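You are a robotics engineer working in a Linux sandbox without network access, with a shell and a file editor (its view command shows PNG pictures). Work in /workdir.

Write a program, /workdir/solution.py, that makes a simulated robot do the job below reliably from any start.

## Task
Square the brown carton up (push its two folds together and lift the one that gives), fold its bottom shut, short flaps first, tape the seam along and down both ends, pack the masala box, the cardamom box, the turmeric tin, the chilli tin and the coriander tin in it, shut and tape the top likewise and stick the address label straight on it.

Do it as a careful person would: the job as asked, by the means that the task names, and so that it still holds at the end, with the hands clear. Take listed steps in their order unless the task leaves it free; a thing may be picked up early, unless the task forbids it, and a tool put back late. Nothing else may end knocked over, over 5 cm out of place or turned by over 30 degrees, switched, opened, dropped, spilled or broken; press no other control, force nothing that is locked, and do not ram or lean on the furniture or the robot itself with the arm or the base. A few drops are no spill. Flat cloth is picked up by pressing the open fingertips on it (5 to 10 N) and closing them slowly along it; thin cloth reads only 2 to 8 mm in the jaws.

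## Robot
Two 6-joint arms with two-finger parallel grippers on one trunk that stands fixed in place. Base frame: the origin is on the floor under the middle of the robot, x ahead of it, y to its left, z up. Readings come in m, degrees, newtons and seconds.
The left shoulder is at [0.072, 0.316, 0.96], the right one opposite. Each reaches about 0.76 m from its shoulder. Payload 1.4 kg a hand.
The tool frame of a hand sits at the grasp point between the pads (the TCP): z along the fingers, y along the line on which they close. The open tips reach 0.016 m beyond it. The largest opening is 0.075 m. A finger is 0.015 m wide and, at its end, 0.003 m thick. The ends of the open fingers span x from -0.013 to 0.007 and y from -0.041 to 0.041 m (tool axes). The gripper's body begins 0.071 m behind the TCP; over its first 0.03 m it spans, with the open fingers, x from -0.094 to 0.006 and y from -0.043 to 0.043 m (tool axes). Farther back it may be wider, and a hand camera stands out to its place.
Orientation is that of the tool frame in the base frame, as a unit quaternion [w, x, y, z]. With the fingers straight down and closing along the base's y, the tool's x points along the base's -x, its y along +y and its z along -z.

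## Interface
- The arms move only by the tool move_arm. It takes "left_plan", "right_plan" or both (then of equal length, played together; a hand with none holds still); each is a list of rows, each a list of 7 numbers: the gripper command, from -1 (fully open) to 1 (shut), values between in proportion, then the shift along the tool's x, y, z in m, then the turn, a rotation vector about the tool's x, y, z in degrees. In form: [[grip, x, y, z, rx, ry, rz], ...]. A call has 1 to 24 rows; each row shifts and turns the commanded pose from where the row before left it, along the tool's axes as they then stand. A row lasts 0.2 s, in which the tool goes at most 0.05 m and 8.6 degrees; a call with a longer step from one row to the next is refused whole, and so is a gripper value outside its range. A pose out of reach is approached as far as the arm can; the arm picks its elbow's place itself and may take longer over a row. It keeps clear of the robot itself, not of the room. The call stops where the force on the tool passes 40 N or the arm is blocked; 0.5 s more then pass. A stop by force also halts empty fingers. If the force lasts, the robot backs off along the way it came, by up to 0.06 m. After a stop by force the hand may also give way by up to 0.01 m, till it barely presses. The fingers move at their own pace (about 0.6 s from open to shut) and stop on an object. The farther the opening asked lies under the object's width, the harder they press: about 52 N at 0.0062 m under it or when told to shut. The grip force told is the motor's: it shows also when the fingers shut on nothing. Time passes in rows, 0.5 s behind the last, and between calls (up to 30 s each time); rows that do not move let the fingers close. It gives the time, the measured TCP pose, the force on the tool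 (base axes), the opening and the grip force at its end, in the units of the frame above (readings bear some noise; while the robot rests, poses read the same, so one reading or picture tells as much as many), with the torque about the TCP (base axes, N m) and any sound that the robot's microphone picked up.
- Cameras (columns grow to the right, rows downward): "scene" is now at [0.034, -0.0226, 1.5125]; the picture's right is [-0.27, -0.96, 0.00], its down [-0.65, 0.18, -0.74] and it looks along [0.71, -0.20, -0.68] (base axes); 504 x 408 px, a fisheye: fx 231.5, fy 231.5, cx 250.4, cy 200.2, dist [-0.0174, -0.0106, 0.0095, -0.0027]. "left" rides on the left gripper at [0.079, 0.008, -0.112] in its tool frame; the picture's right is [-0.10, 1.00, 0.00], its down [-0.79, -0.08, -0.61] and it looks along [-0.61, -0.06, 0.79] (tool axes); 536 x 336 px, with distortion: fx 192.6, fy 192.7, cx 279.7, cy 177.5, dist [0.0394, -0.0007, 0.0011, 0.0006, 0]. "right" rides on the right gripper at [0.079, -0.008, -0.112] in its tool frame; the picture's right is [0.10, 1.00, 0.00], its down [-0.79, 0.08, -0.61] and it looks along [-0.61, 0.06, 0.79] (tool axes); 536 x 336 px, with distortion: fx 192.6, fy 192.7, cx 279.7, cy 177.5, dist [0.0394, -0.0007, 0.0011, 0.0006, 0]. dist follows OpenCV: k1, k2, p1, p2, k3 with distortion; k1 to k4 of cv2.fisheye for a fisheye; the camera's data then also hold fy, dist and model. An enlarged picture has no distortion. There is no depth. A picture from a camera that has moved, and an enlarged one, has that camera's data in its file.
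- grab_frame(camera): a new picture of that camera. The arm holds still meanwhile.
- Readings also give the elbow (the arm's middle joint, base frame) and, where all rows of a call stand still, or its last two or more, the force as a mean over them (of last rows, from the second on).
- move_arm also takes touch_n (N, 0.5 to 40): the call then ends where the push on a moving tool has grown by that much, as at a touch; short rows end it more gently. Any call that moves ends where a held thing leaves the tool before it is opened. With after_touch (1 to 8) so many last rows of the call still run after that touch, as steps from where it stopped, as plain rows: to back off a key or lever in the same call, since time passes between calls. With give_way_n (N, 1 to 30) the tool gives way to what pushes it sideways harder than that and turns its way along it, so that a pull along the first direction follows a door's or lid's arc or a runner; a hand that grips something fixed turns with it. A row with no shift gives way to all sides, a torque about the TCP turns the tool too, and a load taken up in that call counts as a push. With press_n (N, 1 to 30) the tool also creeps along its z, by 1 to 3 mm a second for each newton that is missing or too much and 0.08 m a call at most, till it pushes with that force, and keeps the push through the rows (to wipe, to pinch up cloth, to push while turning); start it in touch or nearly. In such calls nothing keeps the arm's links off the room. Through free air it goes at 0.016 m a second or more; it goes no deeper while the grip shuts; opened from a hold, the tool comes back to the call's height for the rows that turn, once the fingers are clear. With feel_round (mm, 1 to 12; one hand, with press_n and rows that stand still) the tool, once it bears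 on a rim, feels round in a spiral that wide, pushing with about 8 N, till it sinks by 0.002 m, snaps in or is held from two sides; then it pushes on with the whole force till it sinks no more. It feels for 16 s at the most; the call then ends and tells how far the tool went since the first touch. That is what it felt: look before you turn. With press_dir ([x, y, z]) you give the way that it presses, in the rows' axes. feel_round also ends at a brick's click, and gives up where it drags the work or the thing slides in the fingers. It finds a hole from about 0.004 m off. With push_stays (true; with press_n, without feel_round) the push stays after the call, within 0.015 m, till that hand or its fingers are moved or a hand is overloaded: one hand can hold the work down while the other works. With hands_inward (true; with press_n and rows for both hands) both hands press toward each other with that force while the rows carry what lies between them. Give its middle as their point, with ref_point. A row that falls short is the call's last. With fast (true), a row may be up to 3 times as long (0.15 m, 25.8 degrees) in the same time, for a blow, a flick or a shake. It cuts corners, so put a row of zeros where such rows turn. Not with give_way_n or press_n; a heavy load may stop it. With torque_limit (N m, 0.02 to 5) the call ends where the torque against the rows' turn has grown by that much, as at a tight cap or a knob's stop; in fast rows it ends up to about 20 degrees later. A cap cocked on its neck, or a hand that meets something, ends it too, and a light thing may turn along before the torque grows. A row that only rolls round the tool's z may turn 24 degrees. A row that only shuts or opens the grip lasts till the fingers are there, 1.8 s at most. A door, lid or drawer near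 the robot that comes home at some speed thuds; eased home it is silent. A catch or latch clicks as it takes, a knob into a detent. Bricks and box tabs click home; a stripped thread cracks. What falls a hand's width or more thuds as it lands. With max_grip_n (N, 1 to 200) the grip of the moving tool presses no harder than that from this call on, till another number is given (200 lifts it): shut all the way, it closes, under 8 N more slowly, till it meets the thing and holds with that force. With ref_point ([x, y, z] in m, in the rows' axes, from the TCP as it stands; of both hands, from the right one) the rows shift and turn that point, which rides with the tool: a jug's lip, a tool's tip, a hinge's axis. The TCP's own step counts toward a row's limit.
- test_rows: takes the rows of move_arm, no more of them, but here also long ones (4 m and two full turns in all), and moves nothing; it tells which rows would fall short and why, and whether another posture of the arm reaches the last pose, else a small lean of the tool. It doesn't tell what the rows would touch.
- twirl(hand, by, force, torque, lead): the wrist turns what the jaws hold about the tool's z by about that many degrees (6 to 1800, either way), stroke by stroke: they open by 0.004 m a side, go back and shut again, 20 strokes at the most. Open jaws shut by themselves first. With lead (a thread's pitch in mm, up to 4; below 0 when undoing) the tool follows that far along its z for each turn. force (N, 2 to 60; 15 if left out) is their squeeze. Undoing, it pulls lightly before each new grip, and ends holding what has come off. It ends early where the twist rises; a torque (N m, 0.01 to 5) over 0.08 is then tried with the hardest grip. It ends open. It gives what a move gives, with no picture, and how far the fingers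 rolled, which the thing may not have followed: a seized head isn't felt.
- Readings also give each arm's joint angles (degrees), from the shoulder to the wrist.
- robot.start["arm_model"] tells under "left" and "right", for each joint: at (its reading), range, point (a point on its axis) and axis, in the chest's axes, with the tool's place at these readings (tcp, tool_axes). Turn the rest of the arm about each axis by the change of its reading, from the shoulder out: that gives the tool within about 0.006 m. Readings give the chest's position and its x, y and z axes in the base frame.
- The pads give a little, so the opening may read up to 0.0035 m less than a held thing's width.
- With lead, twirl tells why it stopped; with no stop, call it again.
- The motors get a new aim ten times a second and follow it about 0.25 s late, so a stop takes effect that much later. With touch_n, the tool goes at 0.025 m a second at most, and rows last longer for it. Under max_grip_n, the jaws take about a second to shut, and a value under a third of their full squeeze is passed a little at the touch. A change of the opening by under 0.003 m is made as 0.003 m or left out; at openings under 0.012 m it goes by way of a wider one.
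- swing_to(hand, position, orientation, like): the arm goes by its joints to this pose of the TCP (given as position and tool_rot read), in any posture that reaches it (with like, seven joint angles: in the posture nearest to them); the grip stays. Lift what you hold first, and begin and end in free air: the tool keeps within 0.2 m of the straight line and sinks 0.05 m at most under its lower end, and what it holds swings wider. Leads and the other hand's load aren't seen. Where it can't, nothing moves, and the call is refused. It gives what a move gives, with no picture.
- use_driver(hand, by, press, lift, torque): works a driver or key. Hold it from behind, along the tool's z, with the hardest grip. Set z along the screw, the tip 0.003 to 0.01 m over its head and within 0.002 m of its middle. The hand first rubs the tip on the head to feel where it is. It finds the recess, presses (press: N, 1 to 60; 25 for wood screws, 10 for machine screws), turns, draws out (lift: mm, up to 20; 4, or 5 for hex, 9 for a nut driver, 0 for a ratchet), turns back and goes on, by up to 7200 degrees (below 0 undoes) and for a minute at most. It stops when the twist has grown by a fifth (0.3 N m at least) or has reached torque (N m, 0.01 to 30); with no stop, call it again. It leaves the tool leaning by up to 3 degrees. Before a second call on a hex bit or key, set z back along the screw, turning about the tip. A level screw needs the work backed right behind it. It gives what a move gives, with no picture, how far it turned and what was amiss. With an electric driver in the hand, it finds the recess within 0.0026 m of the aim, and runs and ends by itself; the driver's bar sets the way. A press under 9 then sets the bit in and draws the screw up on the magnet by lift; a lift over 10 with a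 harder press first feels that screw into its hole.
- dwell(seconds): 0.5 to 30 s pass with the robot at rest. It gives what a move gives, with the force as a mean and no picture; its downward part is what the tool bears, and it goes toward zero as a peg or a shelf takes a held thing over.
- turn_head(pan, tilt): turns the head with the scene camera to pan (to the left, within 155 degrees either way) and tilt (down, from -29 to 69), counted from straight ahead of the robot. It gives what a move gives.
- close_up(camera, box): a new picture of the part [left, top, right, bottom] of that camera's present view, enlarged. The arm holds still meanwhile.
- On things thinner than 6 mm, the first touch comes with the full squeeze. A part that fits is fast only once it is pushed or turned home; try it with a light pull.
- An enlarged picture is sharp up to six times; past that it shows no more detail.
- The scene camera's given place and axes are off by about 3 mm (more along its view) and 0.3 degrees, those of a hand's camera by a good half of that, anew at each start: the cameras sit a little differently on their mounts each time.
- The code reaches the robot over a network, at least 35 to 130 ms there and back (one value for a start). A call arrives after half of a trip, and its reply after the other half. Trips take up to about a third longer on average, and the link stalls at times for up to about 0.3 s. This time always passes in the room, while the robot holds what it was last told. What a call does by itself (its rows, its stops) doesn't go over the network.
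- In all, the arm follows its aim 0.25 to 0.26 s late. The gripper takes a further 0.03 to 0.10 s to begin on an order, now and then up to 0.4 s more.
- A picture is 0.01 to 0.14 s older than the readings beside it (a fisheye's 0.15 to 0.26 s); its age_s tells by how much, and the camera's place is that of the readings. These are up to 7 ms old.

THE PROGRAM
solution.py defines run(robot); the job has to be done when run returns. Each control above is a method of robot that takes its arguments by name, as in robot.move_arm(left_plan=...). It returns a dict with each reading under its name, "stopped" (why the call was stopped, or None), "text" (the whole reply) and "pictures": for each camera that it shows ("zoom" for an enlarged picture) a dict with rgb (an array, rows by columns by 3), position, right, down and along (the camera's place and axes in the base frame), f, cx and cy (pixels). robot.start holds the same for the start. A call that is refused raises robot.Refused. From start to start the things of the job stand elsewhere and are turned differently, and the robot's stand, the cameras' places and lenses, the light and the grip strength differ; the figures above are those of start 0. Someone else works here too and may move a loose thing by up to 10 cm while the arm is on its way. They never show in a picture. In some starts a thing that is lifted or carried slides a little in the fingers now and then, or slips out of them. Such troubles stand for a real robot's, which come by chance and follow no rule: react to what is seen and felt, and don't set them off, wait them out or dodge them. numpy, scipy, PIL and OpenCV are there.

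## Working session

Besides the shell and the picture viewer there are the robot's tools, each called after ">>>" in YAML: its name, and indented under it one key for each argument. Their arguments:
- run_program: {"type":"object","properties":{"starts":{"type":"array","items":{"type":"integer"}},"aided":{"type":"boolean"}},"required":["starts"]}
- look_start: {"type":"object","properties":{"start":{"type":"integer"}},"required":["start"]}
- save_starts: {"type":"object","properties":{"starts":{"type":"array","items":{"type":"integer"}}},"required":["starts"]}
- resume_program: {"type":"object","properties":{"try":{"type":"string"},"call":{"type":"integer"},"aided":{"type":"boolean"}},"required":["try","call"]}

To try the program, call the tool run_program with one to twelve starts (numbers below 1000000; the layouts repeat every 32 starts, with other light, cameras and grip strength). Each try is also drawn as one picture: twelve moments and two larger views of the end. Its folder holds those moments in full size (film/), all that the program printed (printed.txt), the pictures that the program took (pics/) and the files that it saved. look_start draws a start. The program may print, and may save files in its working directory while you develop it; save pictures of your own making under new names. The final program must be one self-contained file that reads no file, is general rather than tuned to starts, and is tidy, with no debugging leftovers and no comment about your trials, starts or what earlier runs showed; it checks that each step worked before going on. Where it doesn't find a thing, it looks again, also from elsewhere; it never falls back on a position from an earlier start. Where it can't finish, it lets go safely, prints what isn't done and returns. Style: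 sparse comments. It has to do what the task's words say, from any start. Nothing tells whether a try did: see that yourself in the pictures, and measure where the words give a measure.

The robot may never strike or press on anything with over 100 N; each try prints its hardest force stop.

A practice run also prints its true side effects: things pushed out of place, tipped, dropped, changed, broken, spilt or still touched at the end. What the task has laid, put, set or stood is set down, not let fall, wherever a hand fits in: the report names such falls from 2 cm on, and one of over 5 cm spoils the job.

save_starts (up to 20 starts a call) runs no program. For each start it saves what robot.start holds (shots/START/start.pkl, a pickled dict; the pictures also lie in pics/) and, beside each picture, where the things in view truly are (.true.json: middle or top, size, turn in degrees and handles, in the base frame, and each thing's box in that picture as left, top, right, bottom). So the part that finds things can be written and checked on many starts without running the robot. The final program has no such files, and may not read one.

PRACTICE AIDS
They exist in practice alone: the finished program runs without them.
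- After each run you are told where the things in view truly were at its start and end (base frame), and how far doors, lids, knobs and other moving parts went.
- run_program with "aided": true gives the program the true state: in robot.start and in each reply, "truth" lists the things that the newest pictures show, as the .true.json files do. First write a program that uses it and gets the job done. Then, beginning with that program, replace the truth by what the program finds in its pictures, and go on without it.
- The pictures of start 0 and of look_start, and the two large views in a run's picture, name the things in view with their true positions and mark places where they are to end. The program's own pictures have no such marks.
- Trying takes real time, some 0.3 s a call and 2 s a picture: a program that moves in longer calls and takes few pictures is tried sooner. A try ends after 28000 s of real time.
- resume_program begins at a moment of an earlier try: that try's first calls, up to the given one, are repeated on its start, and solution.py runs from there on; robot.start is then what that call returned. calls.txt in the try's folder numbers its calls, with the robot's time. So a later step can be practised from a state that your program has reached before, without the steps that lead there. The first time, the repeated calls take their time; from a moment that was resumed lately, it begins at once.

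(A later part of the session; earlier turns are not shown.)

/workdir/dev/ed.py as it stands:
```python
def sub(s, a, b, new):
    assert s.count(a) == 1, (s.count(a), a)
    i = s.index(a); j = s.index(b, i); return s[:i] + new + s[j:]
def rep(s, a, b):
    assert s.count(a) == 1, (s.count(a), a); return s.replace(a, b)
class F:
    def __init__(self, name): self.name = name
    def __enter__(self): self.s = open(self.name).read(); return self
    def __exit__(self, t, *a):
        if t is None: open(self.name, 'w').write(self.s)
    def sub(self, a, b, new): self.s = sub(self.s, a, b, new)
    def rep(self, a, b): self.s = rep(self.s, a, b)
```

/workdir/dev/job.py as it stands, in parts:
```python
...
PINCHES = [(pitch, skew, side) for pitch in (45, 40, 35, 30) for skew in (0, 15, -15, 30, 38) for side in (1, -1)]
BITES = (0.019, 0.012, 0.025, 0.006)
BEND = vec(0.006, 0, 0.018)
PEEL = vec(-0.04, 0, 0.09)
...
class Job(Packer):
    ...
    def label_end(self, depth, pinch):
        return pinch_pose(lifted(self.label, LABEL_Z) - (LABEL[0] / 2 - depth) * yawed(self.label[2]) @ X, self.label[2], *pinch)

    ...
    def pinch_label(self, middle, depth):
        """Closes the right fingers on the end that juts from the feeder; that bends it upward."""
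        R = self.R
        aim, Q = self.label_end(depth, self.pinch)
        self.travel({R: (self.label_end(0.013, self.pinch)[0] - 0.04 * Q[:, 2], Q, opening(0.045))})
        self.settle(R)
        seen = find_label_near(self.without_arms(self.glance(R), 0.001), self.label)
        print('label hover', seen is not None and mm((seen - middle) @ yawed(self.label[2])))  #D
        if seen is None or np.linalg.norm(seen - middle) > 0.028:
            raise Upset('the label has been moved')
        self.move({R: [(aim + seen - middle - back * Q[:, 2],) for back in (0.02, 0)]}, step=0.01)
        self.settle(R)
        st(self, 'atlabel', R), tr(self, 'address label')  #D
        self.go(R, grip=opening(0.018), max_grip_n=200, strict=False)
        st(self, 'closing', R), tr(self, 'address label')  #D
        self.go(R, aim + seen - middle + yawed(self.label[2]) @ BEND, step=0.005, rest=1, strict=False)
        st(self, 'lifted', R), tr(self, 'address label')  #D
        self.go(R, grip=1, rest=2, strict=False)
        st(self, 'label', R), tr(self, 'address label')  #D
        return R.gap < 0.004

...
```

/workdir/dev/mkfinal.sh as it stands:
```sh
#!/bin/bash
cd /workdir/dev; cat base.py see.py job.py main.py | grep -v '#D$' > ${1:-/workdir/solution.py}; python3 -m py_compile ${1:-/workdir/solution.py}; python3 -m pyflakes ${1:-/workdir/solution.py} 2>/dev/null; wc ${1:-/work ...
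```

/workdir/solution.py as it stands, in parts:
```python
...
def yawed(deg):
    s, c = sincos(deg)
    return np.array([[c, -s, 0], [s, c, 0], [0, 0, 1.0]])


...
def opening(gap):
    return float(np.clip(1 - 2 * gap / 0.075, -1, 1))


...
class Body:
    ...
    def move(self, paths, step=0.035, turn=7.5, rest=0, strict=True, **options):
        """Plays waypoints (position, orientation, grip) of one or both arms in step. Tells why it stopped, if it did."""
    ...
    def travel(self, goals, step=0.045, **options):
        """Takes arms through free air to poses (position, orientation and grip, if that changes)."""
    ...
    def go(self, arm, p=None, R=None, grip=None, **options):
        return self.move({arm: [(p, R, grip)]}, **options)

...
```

>>> run_program:
  starts: [469,446,416,645,651,642]
  aided: true

```text
start 469: the program ran to its end; ended at 81 s after 45 calls; force stops 0; side effects: spice label is still touched; picture: runs/167_start469/film.png
truly, at the start (base frame, m): brown carton middle [0.375, 0.081, 0.742], turned -13.0 degrees; masala box middle [0.499, 0.587, 0.758], turned 155.0 degrees; brown carton inside top [0.365, 0.037, 0.818], turned -13.0 degrees; cardamom box middle [0.339, 0.391, 0.758], turned 91.0 degrees; turmeric tin middle [0.5, 0.338, 0.76], turned -35.0 degrees; chilli tin middle [0.597, 0.399, 0.76], turned -106.0 degrees; coriander tin middle [0.247, 0.606, 0.76], turned -8.0 degrees; address label middle [0.324, -0.373, 0.815], turned -89.0 degrees; brown carton left bottom flap middle [0.321, 0.006, 0.748], turned to 0.0 degrees (shut 90.0, open 0.0); brown carton left wall middle [0.34, 0.089, 0.748], turned to 2.0 degrees (shut 90.0, open 0.0); brown carton front bottom flap middle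 [0.355, -0.006, 0.742], turned to 0.0 degrees (shut 90.0, open 0.0); brown carton left top flap middle [0.36, 0.172, 0.748], turned to 0.0 degrees (shut 90.0, open 0.0); brown carton front top flap middle [0.395, 0.167, 0.742], turned to 0.0 degrees (shut 90.0, open 0.0); brown carton back bottom flap middle [0.501, -0.039, 0.751], turned to 0.0 degrees (shut 90.0, open 0.0); red tape gun middle [0.388, -0.181, 0.769], turned 2.0 degrees; brown carton back wall middle [0.521, 0.047, 0.751], turned to 178.0 degrees (shut 90.0, open 0.0)
truly, at the end (base frame, m): masala box middle [0.499, 0.587, 0.758], turned 155.0 degrees; brown carton inside top [0.365, 0.037, 0.818], turned -13.0 degrees; cardamom box middle [0.339, 0.391, 0.758], turned 91.0 degrees; turmeric tin middle [0.5, 0.338, 0.76], turned -35.0 degrees; chilli tin middle [0.597, 0.399, 0.76], turned -106.0 degrees; coriander tin middle [0.247, 0.606, 0.76], turned -8.0 degrees; address label middle [0.27, -0.376, 0.884], turned -91.0 degrees; label feeder middle [0.35, -0.372, 0.777], turned -89.0 degrees; red tape gun middle [0.388, -0.181, 0.769], turned 2.0 degrees; brown carton front bottom flap middle [0.355, -0.006, 0.742], turned to 0.0 degrees (shut 90.0, open 0.0); brown carton left bottom flap middle [0.321, 0.006, 0.748], turned to 0.0 degrees (shut 90.0, open 0.0)
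truly, parts that move: brown carton left bottom flap turns from 90 (shut) to 0 (open) degrees: 0 at the start, 0 to 0 on the way, 0 at the end; brown carton left wall turns from 90 (shut) to 0 (open) degrees: 2 at the start, 2 to 2 on the way, 2 at the end; brown carton front bottom flap turns from 90 (shut) to 0 (open) degrees: 0 at the start, 0 to 0 on the way, 0 at the end; brown carton left top flap turns from 90 (shut) to 0 (open) degrees: 0 at the start, 0 to 0 on the way, 0 at the end; brown carton front top flap turns from 90 (shut) to 0 (open) degrees: 0 at the start, 0 to 0 on the way, 0 at the end; brown carton back bottom flap turns from 90 (shut) to 0 (open) degrees: 0 at the start, 0 to 0 on the way, 0 at the end; brown carton back wall turns from 90 (shut) to 0 (open) degrees: 178 at the start, 178 to 178 on the way, 178 at the end; brown carton back top flap turns from 90 (shut) to 0 (open) degrees: 0 at the start, 0 to 0 on the way, 0 at the end
atlabel tip 18,2,-3 F -2,2,0 g44.9 lab 0,0,0/0 
closing tip 17,2,-4 F -3,0,3 g18.8 lab 0,0,5/0 
lifted tip 23,1,10 F 0,0,0 g18.2 lab 4,1,12/0  the held thing left the tool;
label tip 26,1,12 F 1,0,1 g0.3 lab 8,1,16/0 
peeled tip -12,-3,101 F 0,0,-2 g0.3 lab -54,-4,69/66 
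(30, 0, 1)

start 446: the program ran to its end; ended at 70 s after 42 calls; force stops 0; side effects: spice label is still touched; picture: runs/167_start446/film.png
truly, at the start (base frame, m): brown carton middle [0.389, 0.026, 0.742], turned -97.0 degrees; masala box middle [0.334, 0.298, 0.758], turned 66.0 degrees; brown carton inside top [0.345, 0.032, 0.818], turned -97.0 degrees; cardamom box middle [0.471, 0.217, 0.758], turned -150.0 degrees; turmeric tin middle [0.208, 0.276, 0.76], turned 87.0 degrees; chilli tin middle [0.461, 0.321, 0.76], turned -12.0 degrees; coriander tin middle [0.597, 0.047, 0.76], turned 166.0 degrees; address label middle [0.24, -0.48, 0.815], turned -97.0 degrees; brown carton back bottom flap middle [0.282, -0.111, 0.751], turned to 0.0 degrees (shut 90.0, open 0.0); brown carton back wall middle [0.37, -0.123, 0.751], turned to 178.0 degrees (shut 90.0, open 0.0); brown carton front bottom flap middle [0.301, 0.037, 0.742], turned to 0.0 degrees (shut 90.0, open 0.0); brown carton left bottom flap middle [0.309, 0.072, 0.748], turned to 0.0 degrees (shut 90.0, open 0.0); brown carton left wall middle [0.393, 0.061, 0.748], turned to 2.0 degrees (shut 90.0, open 0.0); brown carton back top flap middle [0.458, -0.134, 0.751], turned to 0.0 degrees (shut 90.0, open 0.0); brown carton left top flap middle [0.478, 0.05, 0.748], turned to 0.0 degrees (shut 90.0, open 0.0); brown carton front top flap middle [0.477, 0.015, 0.742], turned to 0.0 degrees (shut 90.0, open 0.0)
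truly, at the end (base frame, m): masala box middle [0.334, 0.298, 0.758], turned 66.0 degrees; brown carton inside top [0.345, 0.032, 0.818], turned -97.0 degrees; cardamom box middle [0.471, 0.217, 0.758], turned -150.0 degrees; turmeric tin middle [0.208, 0.276, 0.76], turned 87.0 degrees; chilli tin middle [0.461, 0.321, 0.76], turned -12.0 degrees; coriander tin middle [0.597, 0.047, 0.76], turned 166.0 degrees; address label middle [0.192, -0.473, 0.889], turned -97.0 degrees; label feeder middle [0.265, -0.483, 0.777], turned -97.0 degrees; red tape gun middle [0.388, -0.331, 0.769], turned 2.0 degrees; brown carton back bottom flap middle [0.282, -0.111, 0.751], turned to 0.0 degrees (shut 90.0, open 0.0); brown carton back wall middle [0.37, -0.123, 0.751], turned to 178.0 degrees (shut 90.0, open 0.0)
truly, parts that move: brown carton back bottom flap turns from 90 (shut) to 0 (open) degrees: 0 at the start, 0 to 0 on the way, 0 at the end; brown carton back wall turns from 90 (shut) to 0 (open) degrees: 178 at the start, 178 to 178 on the way, 178 at the end; brown carton front bottom flap turns from 90 (shut) to 0 (open) degrees: 0 at the start, 0 to 0 on the way, 0 at the end; brown carton left bottom flap turns from 90 (shut) to 0 (open) degrees: 0 at the start, 0 to 0 on the way, 0 at the end; brown carton left wall turns from 90 (shut) to 0 (open) degrees: 2 at the start, 2 to 2 on the way, 2 at the end; brown carton back top flap turns from 90 (shut) to 0 (open) degrees: 0 at the start, 0 to 0 on the way, 0 at the end; brown carton left top flap turns from 90 (shut) to 0 (open) degrees: 0 at the start, 0 to 0 on the way, 0 at the end; brown carton front top flap turns from 90 (shut) to 0 (open) degrees: 0 at the start, 0 to 0 on the way, 0 at the end
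atlabel tip 15,6,4 F 0,-2,-2 g45.0 lab 0,0,0/0 
closing tip 11,7,1 F -2,-1,-1 g18.2 lab 0,0,1/0 
lifted tip 19,7,20 F -1,0,-2 g17.9 lab 3,-1,11/0 
label tip 19,7,20 F -2,0,0 g0.3 lab 6,0,14/1 
peeled tip -19,7,111 F 0,-1,-2 g0.3 lab -48,0,74/54 
(45, 15, 1)

start 416: the program ran to its end; ended at 73 s after 45 calls; force stops 0; side effects: spice label is still touched; picture: runs/167_start416/film.png
truly, at the start (base frame, m): masala box middle [0.46, 0.426, 0.758], turned 59.0 degrees; brown carton inside top [0.485, 0.128, 0.818], turned -104.0 degrees; cardamom box middle [0.586, 0.473, 0.758], turned -104.0 degrees; turmeric tin middle [0.677, 0.32, 0.76], turned 44.0 degrees; chilli tin middle [0.341, 0.356, 0.76], turned -115.0 degrees; coriander tin middle [0.684, 0.105, 0.76], turned -145.0 degrees; address label middle [0.406, -0.443, 0.815], turned -112.0 degrees; label feeder middle [0.43, -0.453, 0.777], turned -112.0 degrees; brown carton left bottom flap middle [0.455, 0.172, 0.748], turned to 0.0 degrees (shut 90.0, open 0.0); brown carton front bottom flap middle [0.442, 0.139, 0.742], turned to 0.0 degrees (shut 90.0, open 0.0); red tape gun middle [0.538, -0.281, 0.769], turned 2.0 degrees; brown carton left wall middle [0.537, 0.152, 0.748], turned to 2.0 degrees (shut 90.0, open 0.0); brown carton back bottom flap middle [0.406, -0.007, 0.751], turned to 0.0 degrees (shut 90.0, open 0.0); brown carton right bottom flap middle [0.401, -0.042, 0.744], turned to -0.0 degrees (shut 90.0, open 0.0); brown carton back wall middle [0.492, -0.028, 0.751], turned to 178.0 degrees (shut 90.0, open 0.0); brown carton left top flap middle [0.619, 0.131, 0.748], turned to 0.0 degrees (shut 90.0, open 0.0)
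truly, at the end (base frame, m): masala box middle [0.46, 0.426, 0.758], turned 59.0 degrees; brown carton inside top [0.485, 0.128, 0.818], turned -104.0 degrees; cardamom box middle [0.586, 0.473, 0.758], turned -104.0 degrees; turmeric tin middle [0.677, 0.32, 0.76], turned 44.0 degrees; chilli tin middle [0.341, 0.356, 0.76], turned -115.0 degrees; coriander tin middle [0.684, 0.105, 0.76], turned -145.0 degrees; address label middle [0.363, -0.429, 0.89], turned -113.0 degrees; label feeder middle [0.43, -0.453, 0.777], turned -112.0 degrees; red tape gun middle [0.538, -0.281, 0.769], turned 2.0 degrees
truly, parts that move: brown carton left bottom flap turns from 90 (shut) to 0 (open) degrees: 0 at the start, 0 to 0 on the way, 0 at the end; brown carton front bottom flap turns from 90 (shut) to 0 (open) degrees: 0 at the start, 0 to 0 on the way, 0 at the end; brown carton left wall turns from 90 (shut) to 0 (open) degrees: 2 at the start, 2 to 2 on the way, 2 at the end; brown carton back bottom flap turns from 90 (shut) to 0 (open) degrees: 0 at the start, 0 to 0 on the way, 0 at the end; brown carton right bottom flap turns from 90 (shut) to 0 (open) degrees: -0 at the start, -0 to -0 on the way, -0 at the end; brown carton back wall turns from 90 (shut) to 0 (open) degrees: 178 at the start, 178 to 178 on the way, 178 at the end; brown carton left top flap turns from 90 (shut) to 0 (open) degrees: 0 at the start, 0 to 0 on the way, 0 at the end; brown carton right wall turns from 90 (shut) to 0 (open) degrees: 2 at the start, 2 to 2 on the way, 2 at the end
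atlabel tip 18,-3,0 F 1,-1,0 g45.1 lab 0,0,0/0 
closing tip 16,-3,-2 F -1,-1,1 g18.2 lab 0,0,3/0 
lifted tip 26,-3,20 F -1,-1,-3 g17.9 lab 5,0,13/0 
label tip 23,-3,16 F -1,-1,0 g0.3 lab 8,0,14/0 
peeled tip -12,-7,110 F 0,1,-3 g0.3 lab -43,-3,77/54 
(45, 0, 1)

start 645: the program ran to its end; ended at 74 s after 44 calls; force stops 0; side effects: spice label is still touched; picture: runs/167_start645/film.png
truly, at the start (base frame, m): brown carton middle [0.434, 0.035, 0.742], turned -76.0 degrees; masala box middle [0.543, 0.263, 0.758], turned 146.0 degrees; brown carton inside top [0.391, 0.025, 0.818], turned -76.0 degrees; cardamom box middle [0.637, 0.371, 0.758], turned -158.0 degrees; turmeric tin middle [0.398, 0.257, 0.76], turned 32.0 degrees; chilli tin middle [0.363, 0.367, 0.76], turned 143.0 degrees; coriander tin middle [0.716, 0.237, 0.76], turned -154.0 degrees; address label middle [0.404, -0.446, 0.815], turned -85.0 degrees; brown carton front bottom flap middle [0.348, 0.015, 0.742], turned to 0.0 degrees (shut 90.0, open 0.0); brown carton back bottom flap middle [0.383, -0.131, 0.751], turned to 0.0 degrees (shut 90.0, open 0.0); brown carton left bottom flap middle [0.344, 0.05, 0.748], turned to 0.0 degrees (shut 90.0, open 0.0); brown carton back wall middle [0.469, -0.11, 0.751], turned to 178.0 degrees (shut 90.0, open 0.0); brown carton left wall middle [0.426, 0.07, 0.748], turned to 2.0 degrees (shut 90.0, open 0.0); brown carton front top flap middle [0.521, 0.056, 0.742], turned to 0.0 degrees (shut 90.0, open 0.0); brown carton left top flap middle [0.509, 0.089, 0.748], turned to 0.0 degrees (shut 90.0, open 0.0); brown carton back top flap middle [0.556, -0.09, 0.751], turned to 0.0 degrees (shut 90.0, open 0.0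)
truly, at the end (base frame, m): brown carton middle [0.434, 0.035, 0.742], turned -76.0 degrees; masala box middle [0.543, 0.263, 0.758], turned 146.0 degrees; brown carton inside top [0.391, 0.025, 0.818], turned -76.0 degrees; cardamom box middle [0.637, 0.371, 0.758], turned -158.0 degrees; turmeric tin middle [0.398, 0.257, 0.76], turned 32.0 degrees; chilli tin middle [0.363, 0.367, 0.76], turned 143.0 degrees; coriander tin middle [0.716, 0.237, 0.76], turned -154.0 degrees; address label middle [0.354, -0.455, 0.884], turned -87.0 degrees; label feeder middle [0.43, -0.444, 0.777], turned -85.0 degrees; red tape gun middle [0.488, -0.281, 0.769], turned 2.0 degrees; brown carton back bottom flap middle [0.383, -0.131, 0.751], turned to 0.0 degrees (shut 90.0, open 0.0); brown carton back wall middle [0.469, -0.11, 0.751], turned to 178.0 degrees (shut 90.0, open 0.0)
truly, parts that move: brown carton front bottom flap turns from 90 (shut) to 0 (open) degrees: 0 at the start, 0 to 0 on the way, 0 at the end; brown carton back bottom flap turns from 90 (shut) to 0 (open) degrees: 0 at the start, 0 to 0 on the way, 0 at the end; brown carton left bottom flap turns from 90 (shut) to 0 (open) degrees: 0 at the start, 0 to 0 on the way, 0 at the end; brown carton back wall turns from 90 (shut) to 0 (open) degrees: 178 at the start, 178 to 178 on the way, 178 at the end; brown carton left wall turns from 90 (shut) to 0 (open) degrees: 2 at the start, 2 to 2 on the way, 2 at the end; brown carton front top flap turns from 90 (shut) to 0 (open) degrees: 0 at the start, 0 to 0 on the way, 0 at the end; brown carton left top flap turns from 90 (shut) to 0 (open) degrees: 0 at the start, 0 to 0 on the way, 0 at the end; brown carton back top flap turns from 90 (shut)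 to 0 (open) degrees: 0 at the start, 0 to 0 on the way, 0 at the end
atlabel tip 16,0,-2 F 0,-1,1 g45.0 lab 0,0,0/0 
closing tip 15,-1,-3 F 0,0,0 g18.0 lab 0,0,2/0 
lifted tip 21,0,13 F -1,0,-2 g18.0 lab 2,0,10/0 
label tip 21,0,14 F -1,-2,-1 g0.3 lab 5,0,14/1 
peeled tip -16,-6,102 F 2,1,-2 g0.3 lab -50,-5,70/54 
(45, 0, 1)

start 651: the program ran to its end; ended at 71 s after 41 calls; force stops 0; side effects: spice label is still touched; picture: runs/167_start651/film.png
truly, at the start (base frame, m): brown carton middle [0.432, 0.021, 0.742], turned -87.0 degrees; masala box middle [0.469, 0.297, 0.758], turned 10.0 degrees; brown carton inside top [0.387, 0.019, 0.818], turned -87.0 degrees; cardamom box middle [0.601, 0.085, 0.758], turned 123.0 degrees; turmeric tin middle [0.305, 0.284, 0.76], turned 89.0 degrees; chilli tin middle [0.316, 0.401, 0.76], turned -156.0 degrees; coriander tin middle [0.417, 0.202, 0.76], turned -26.0 degrees; address label middle [0.452, -0.529, 0.815], turned -67.0 degrees; red tape gun middle [0.439, -0.331, 0.769], turned 2.0 degrees; label feeder middle [0.476, -0.519, 0.777], turned -67.0 degrees; brown carton left bottom flap middle [0.345, 0.052, 0.748], turned to 0.0 degrees (shut 90.0, open 0.0); brown carton left wall middle [0.43, 0.056, 0.748], turned to 2.0 degrees (shut 90.0, open 0.0); brown carton left top flap middle [0.515, 0.061, 0.748], turned to 0.0 degrees (shut 90.0, open 0.0); brown carton front bottom flap middle [0.343, 0.017, 0.742], turned to 0.0 degrees (shut 90.0, open 0.0); brown carton right bottom flap middle [0.356, -0.168, 0.744], turned to -0.0 degrees (shut 90.0, open 0.0); brown carton front top flap middle [0.52, 0.026, 0.742], turned to 0.0 degrees (shut 90.0, open 0.0)
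truly, at the end (base frame, m): masala box middle [0.469, 0.297, 0.758], turned 10.0 degrees; brown carton inside top [0.387, 0.019, 0.818], turned -87.0 degrees; cardamom box middle [0.601, 0.085, 0.758], turned 123.0 degrees; turmeric tin middle [0.305, 0.284, 0.76], turned 89.0 degrees; chilli tin middle [0.316, 0.401, 0.76], turned -156.0 degrees; coriander tin middle [0.417, 0.202, 0.76], turned -26.0 degrees; address label middle [0.407, -0.552, 0.88], turned -68.0 degrees; label feeder middle [0.476, -0.519, 0.777], turned -67.0 degrees; red tape gun middle [0.439, -0.331, 0.769], turned 2.0 degrees
truly, parts that move: brown carton left bottom flap turns from 90 (shut) to 0 (open) degrees: 0 at the start, 0 to 0 on the way, 0 at the end; brown carton left wall turns from 90 (shut) to 0 (open) degrees: 2 at the start, 2 to 2 on the way, 2 at the end; brown carton left top flap turns from 90 (shut) to 0 (open) degrees: 0 at the start, 0 to 0 on the way, 0 at the end; brown carton front bottom flap turns from 90 (shut) to 0 (open) degrees: 0 at the start, 0 to 0 on the way, 0 at the end; brown carton right bottom flap turns from 90 (shut) to 0 (open) degrees: -0 at the start, -0 to -0 on the way, -0 at the end; brown carton front top flap turns from 90 (shut) to 0 (open) degrees: 0 at the start, 0 to 0 on the way, 0 at the end; brown carton back bottom flap turns from 90 (shut) to 0 (open) degrees: 0 at the start, 0 to 0 on the way, 0 at the end; brown carton right wall turns from 90 (shut) to 0 (open) degrees: 2 at the start, 2 to 2 on the way, 2 at the end
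atlabel tip 18,0,-4 F -1,2,2 g45.1 lab 0,0,0/0 
closing tip 17,0,-6 F -2,4,1 g18.2 lab 0,0,0/0 
lifted tip 20,0,7 F -4,0,-1 g18.2 lab 0,0,6/0 
label tip 25,-1,11 F -1,-1,0 g0.3 lab 4,0,14/0 
peeled tip -15,-5,95 F 1,0,-2 g0.3 lab -51,-4,65/55 
(45, 0, 1)

start 642: the program ran to its end; ended at 84 s after 45 calls; force stops 0; side effects: spice label is still touched; picture: runs/167_start642/film.png
truly, at the start (base frame, m): masala box middle [0.378, 0.426, 0.758], turned -6.0 degrees; brown carton inside top [0.456, 0.168, 0.818], turned -120.0 degrees; cardamom box middle [0.659, 0.379, 0.758], turned -106.0 degrees; turmeric tin middle [0.619, 0.585, 0.76], turned 94.0 degrees; chilli tin middle [0.512, 0.554, 0.76], turned -97.0 degrees; coriander tin middle [0.548, 0.383, 0.76], turned 50.0 degrees; address label middle [0.397, -0.371, 0.815], turned -89.0 degrees; label feeder middle [0.423, -0.37, 0.777], turned -89.0 degrees; red tape gun middle [0.488, -0.181, 0.769], turned 2.0 degrees; brown carton right top flap middle [0.477, -0.057, 0.744], turned to -0.0 degrees (shut 90.0, open 0.0); brown carton right wall middle [0.403, -0.016, 0.744], turned to 2.0 degrees (shut 90.0, open 0.0); brown carton back top flap middle [0.498, -0.029, 0.751], turned to 0.0 degrees (shut 90.0, open 0.0); brown carton right bottom flap middle [0.33, 0.027, 0.744], turned to -0.0 degrees (shut 90.0, open 0.0); brown carton back wall middle [0.421, 0.015, 0.751], turned to 178.0 degrees (shut 90.0, open 0.0)
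truly, at the end (base frame, m): masala box middle [0.378, 0.426, 0.758], turned -6.0 degrees; brown carton inside top [0.456, 0.168, 0.818], turned -120.0 degrees; cardamom box middle [0.659, 0.379, 0.758], turned -106.0 degrees; turmeric tin middle [0.619, 0.585, 0.76], turned 94.0 degrees; chilli tin middle [0.512, 0.554, 0.76], turned -97.0 degrees; coriander tin middle [0.548, 0.383, 0.76], turned 50.0 degrees; address label middle [0.348, -0.374, 0.886], turned -90.0 degrees; label feeder middle [0.423, -0.37, 0.777], turned -89.0 degrees; red tape gun middle [0.488, -0.181, 0.769], turned 2.0 degrees; brown carton back top flap middle [0.498, -0.029, 0.751], turned to 0.0 degrees (shut 90.0, open 0.0); brown carton back wall middle [0.421, 0.015, 0.751], turned to 178.0 degrees (shut 90.0, open 0.0)
truly, parts that move: brown carton right top flap turns from 90 (shut) to 0 (open) degrees: -0 at the start, -0 to -0 on the way, -0 at the end; brown carton right wall turns from 90 (shut) to 0 (open) degrees: 2 at the start, 2 to 2 on the way, 2 at the end; brown carton back top flap turns from 90 (shut) to 0 (open) degrees: 0 at the start, 0 to 0 on the way, 0 at the end; brown carton right bottom flap turns from 90 (shut) to 0 (open) degrees: -0 at the start, -0 to -0 on the way, -0 at the end; brown carton back wall turns from 90 (shut) to 0 (open) degrees: 178 at the start, 178 to 178 on the way, 178 at the end; brown carton back bottom flap turns from 90 (shut) to 0 (open) degrees: 0 at the start, 0 to 0 on the way, 0 at the end; brown carton front bottom flap turns from 90 (shut) to 0 (open) degrees: 0 at the start, 0 to 0 on the way, 0 at the end; brown carton left bottom flap turns from 90 (shut) to 0 (open) degrees: 0 at the start, 0 to 0 on the way, 0 at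 the end
atlabel tip 16,1,-2 F 1,-2,-2 g45.0 lab 0,0,0/0 
closing tip 14,1,-4 F 0,-2,-3 g18.0 lab 0,0,1/0 
lifted tip 19,2,12 F -4,-1,-1 g18.1 lab 2,0,9/0 
label tip 21,2,15 F -2,-1,-1 g0.3 lab 6,0,14/0 
peeled tip -15,-3,106 F 1,1,-2 g0.3 lab -49,-3,72/55 
(45, 0, 1)
```

```bash
cd /workdir/dev; python3 - <<'EOF'
from ed import *
with F('job.py') as f:
    f.rep("BITES = (0.019, 0.012, 0.025, 0.006)\n", "BITES = (0.019, 0.013, 0.007)\n")
    f.rep('''"""Closes the right fingers on the end that juts from the feeder; that bends it upward."""''', '''"""The lower right finger bends the end that juts from the feeder upward; then the jaws shut on it."""''')
    f.rep("""        aim, Q = self.label_end(depth, self.pinch)
        self.travel({R: (self.label_end(0.013, self.pinch)[0] - 0.04 * Q[:, 2], Q, opening(0.045))})
""", """        near, Q = self.label_end(0.013, self.pinch)
        self.travel({R: (near - 0.04 * Q[:, 2], Q, opening(0.045))})
""")
    f.rep("""        self.move({R: [(aim + seen - middle - back * Q[:, 2],) for back in (0.02, 0)]}, step=0.01)
""", """        aim = self.label_end(depth, self.pinch)[0] + seen - middle
        self.move({R: [(aim - back * Q[:, 2],) for back in (0.02, 0)]}, step=0.01)
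""")
    f.rep("self.go(R, aim + seen - middle + yawed(self.label[2]) @ BEND,", "self.go(R, aim + yawed(self.label[2]) @ BEND,")
EOF
grep -n "def pinch_label" -A36 job.py; ./mkfinal.sh; cp /workdir/solution.py old/final_v3.py; cp job.py old/job_c24.py
```

```text
1704:    def pinch_label(self, middle, depth):
1705-        """The lower right finger bends the end that juts from the feeder upward; then the jaws shut on it."""
1706-        R = self.R
1707-        near, Q = self.label_end(0.013, self.pinch)
1708-        self.travel({R: (near - 0.04 * Q[:, 2], Q, opening(0.045))})
1709-        self.settle(R)
1710-        seen = find_label_near(self.without_arms(self.glance(R), 0.001), self.label)
1711-        print('label hover', seen is not None and mm((seen - middle) @ yawed(self.label[2])))  #D
1712-        if seen is None or np.linalg.norm(seen - middle) > 0.028:
1713-            raise Upset('the label has been moved')
1714-        aim = self.label_end(depth, self.pinch)[0] + seen - middle
1715-        self.move({R: [(aim - back * Q[:, 2],) for back in (0.02, 0)]}, step=0.01)
1716-        self.settle(R)
1717-        st(self, 'atlabel', R), tr(self, 'address label')  #D
1718-        self.go(R, grip=opening(0.018), max_grip_n=200, strict=False)
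1719-        st(self, 'closing', R), tr(self, 'address label')  #D
1720-        self.go(R, aim + yawed(self.label[2]) @ BEND, step=0.005, rest=1, strict=False)
1721-        st(self, 'lifted', R), tr(self, 'address label')  #D
1722-        self.go(R, grip=1, rest=2, strict=False)
1723-        st(self, 'label', R), tr(self, 'address label')  #D
1724-        return R.gap < 0.004
1725-
1726-    def peel_label(self):
1727-        R = self.R
1728-        R.let_go()
1729-        middle, self.pinch = lifted(self.label, LABEL_Z), max(PINCHES, key=self.pinch_worth)
1730-        print('pinch', self.pinch, round(self.pinch_worth(self.pinch), 2))  #D
1731-        if not any(self.pinch_label(middle, depth) for depth in BITES):
1732-            raise Upset('the fingers close on the feeder')
1733-        clear = R.p + yawed(self.label[2]) @ PEEL
1734-        if self.go(R, clear, step=0.012, strict=False):
1735-            self.go(R, clear, step=0.012)
1736-        st(self, 'peeled', R), tr(self, 'address label')  #D
1737-        R.load = np.array([[x, 0, z, 0.015] for x in (-0.025, 0.025) for z in (0.03, 0.06, 0.1)])
1738-
1739-    def take_label(self):
1740-        """The label is too thin to show in the opening, so only a look tells whether it has come along."""
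  2708  17702 135362 /workdir/solution.py
```

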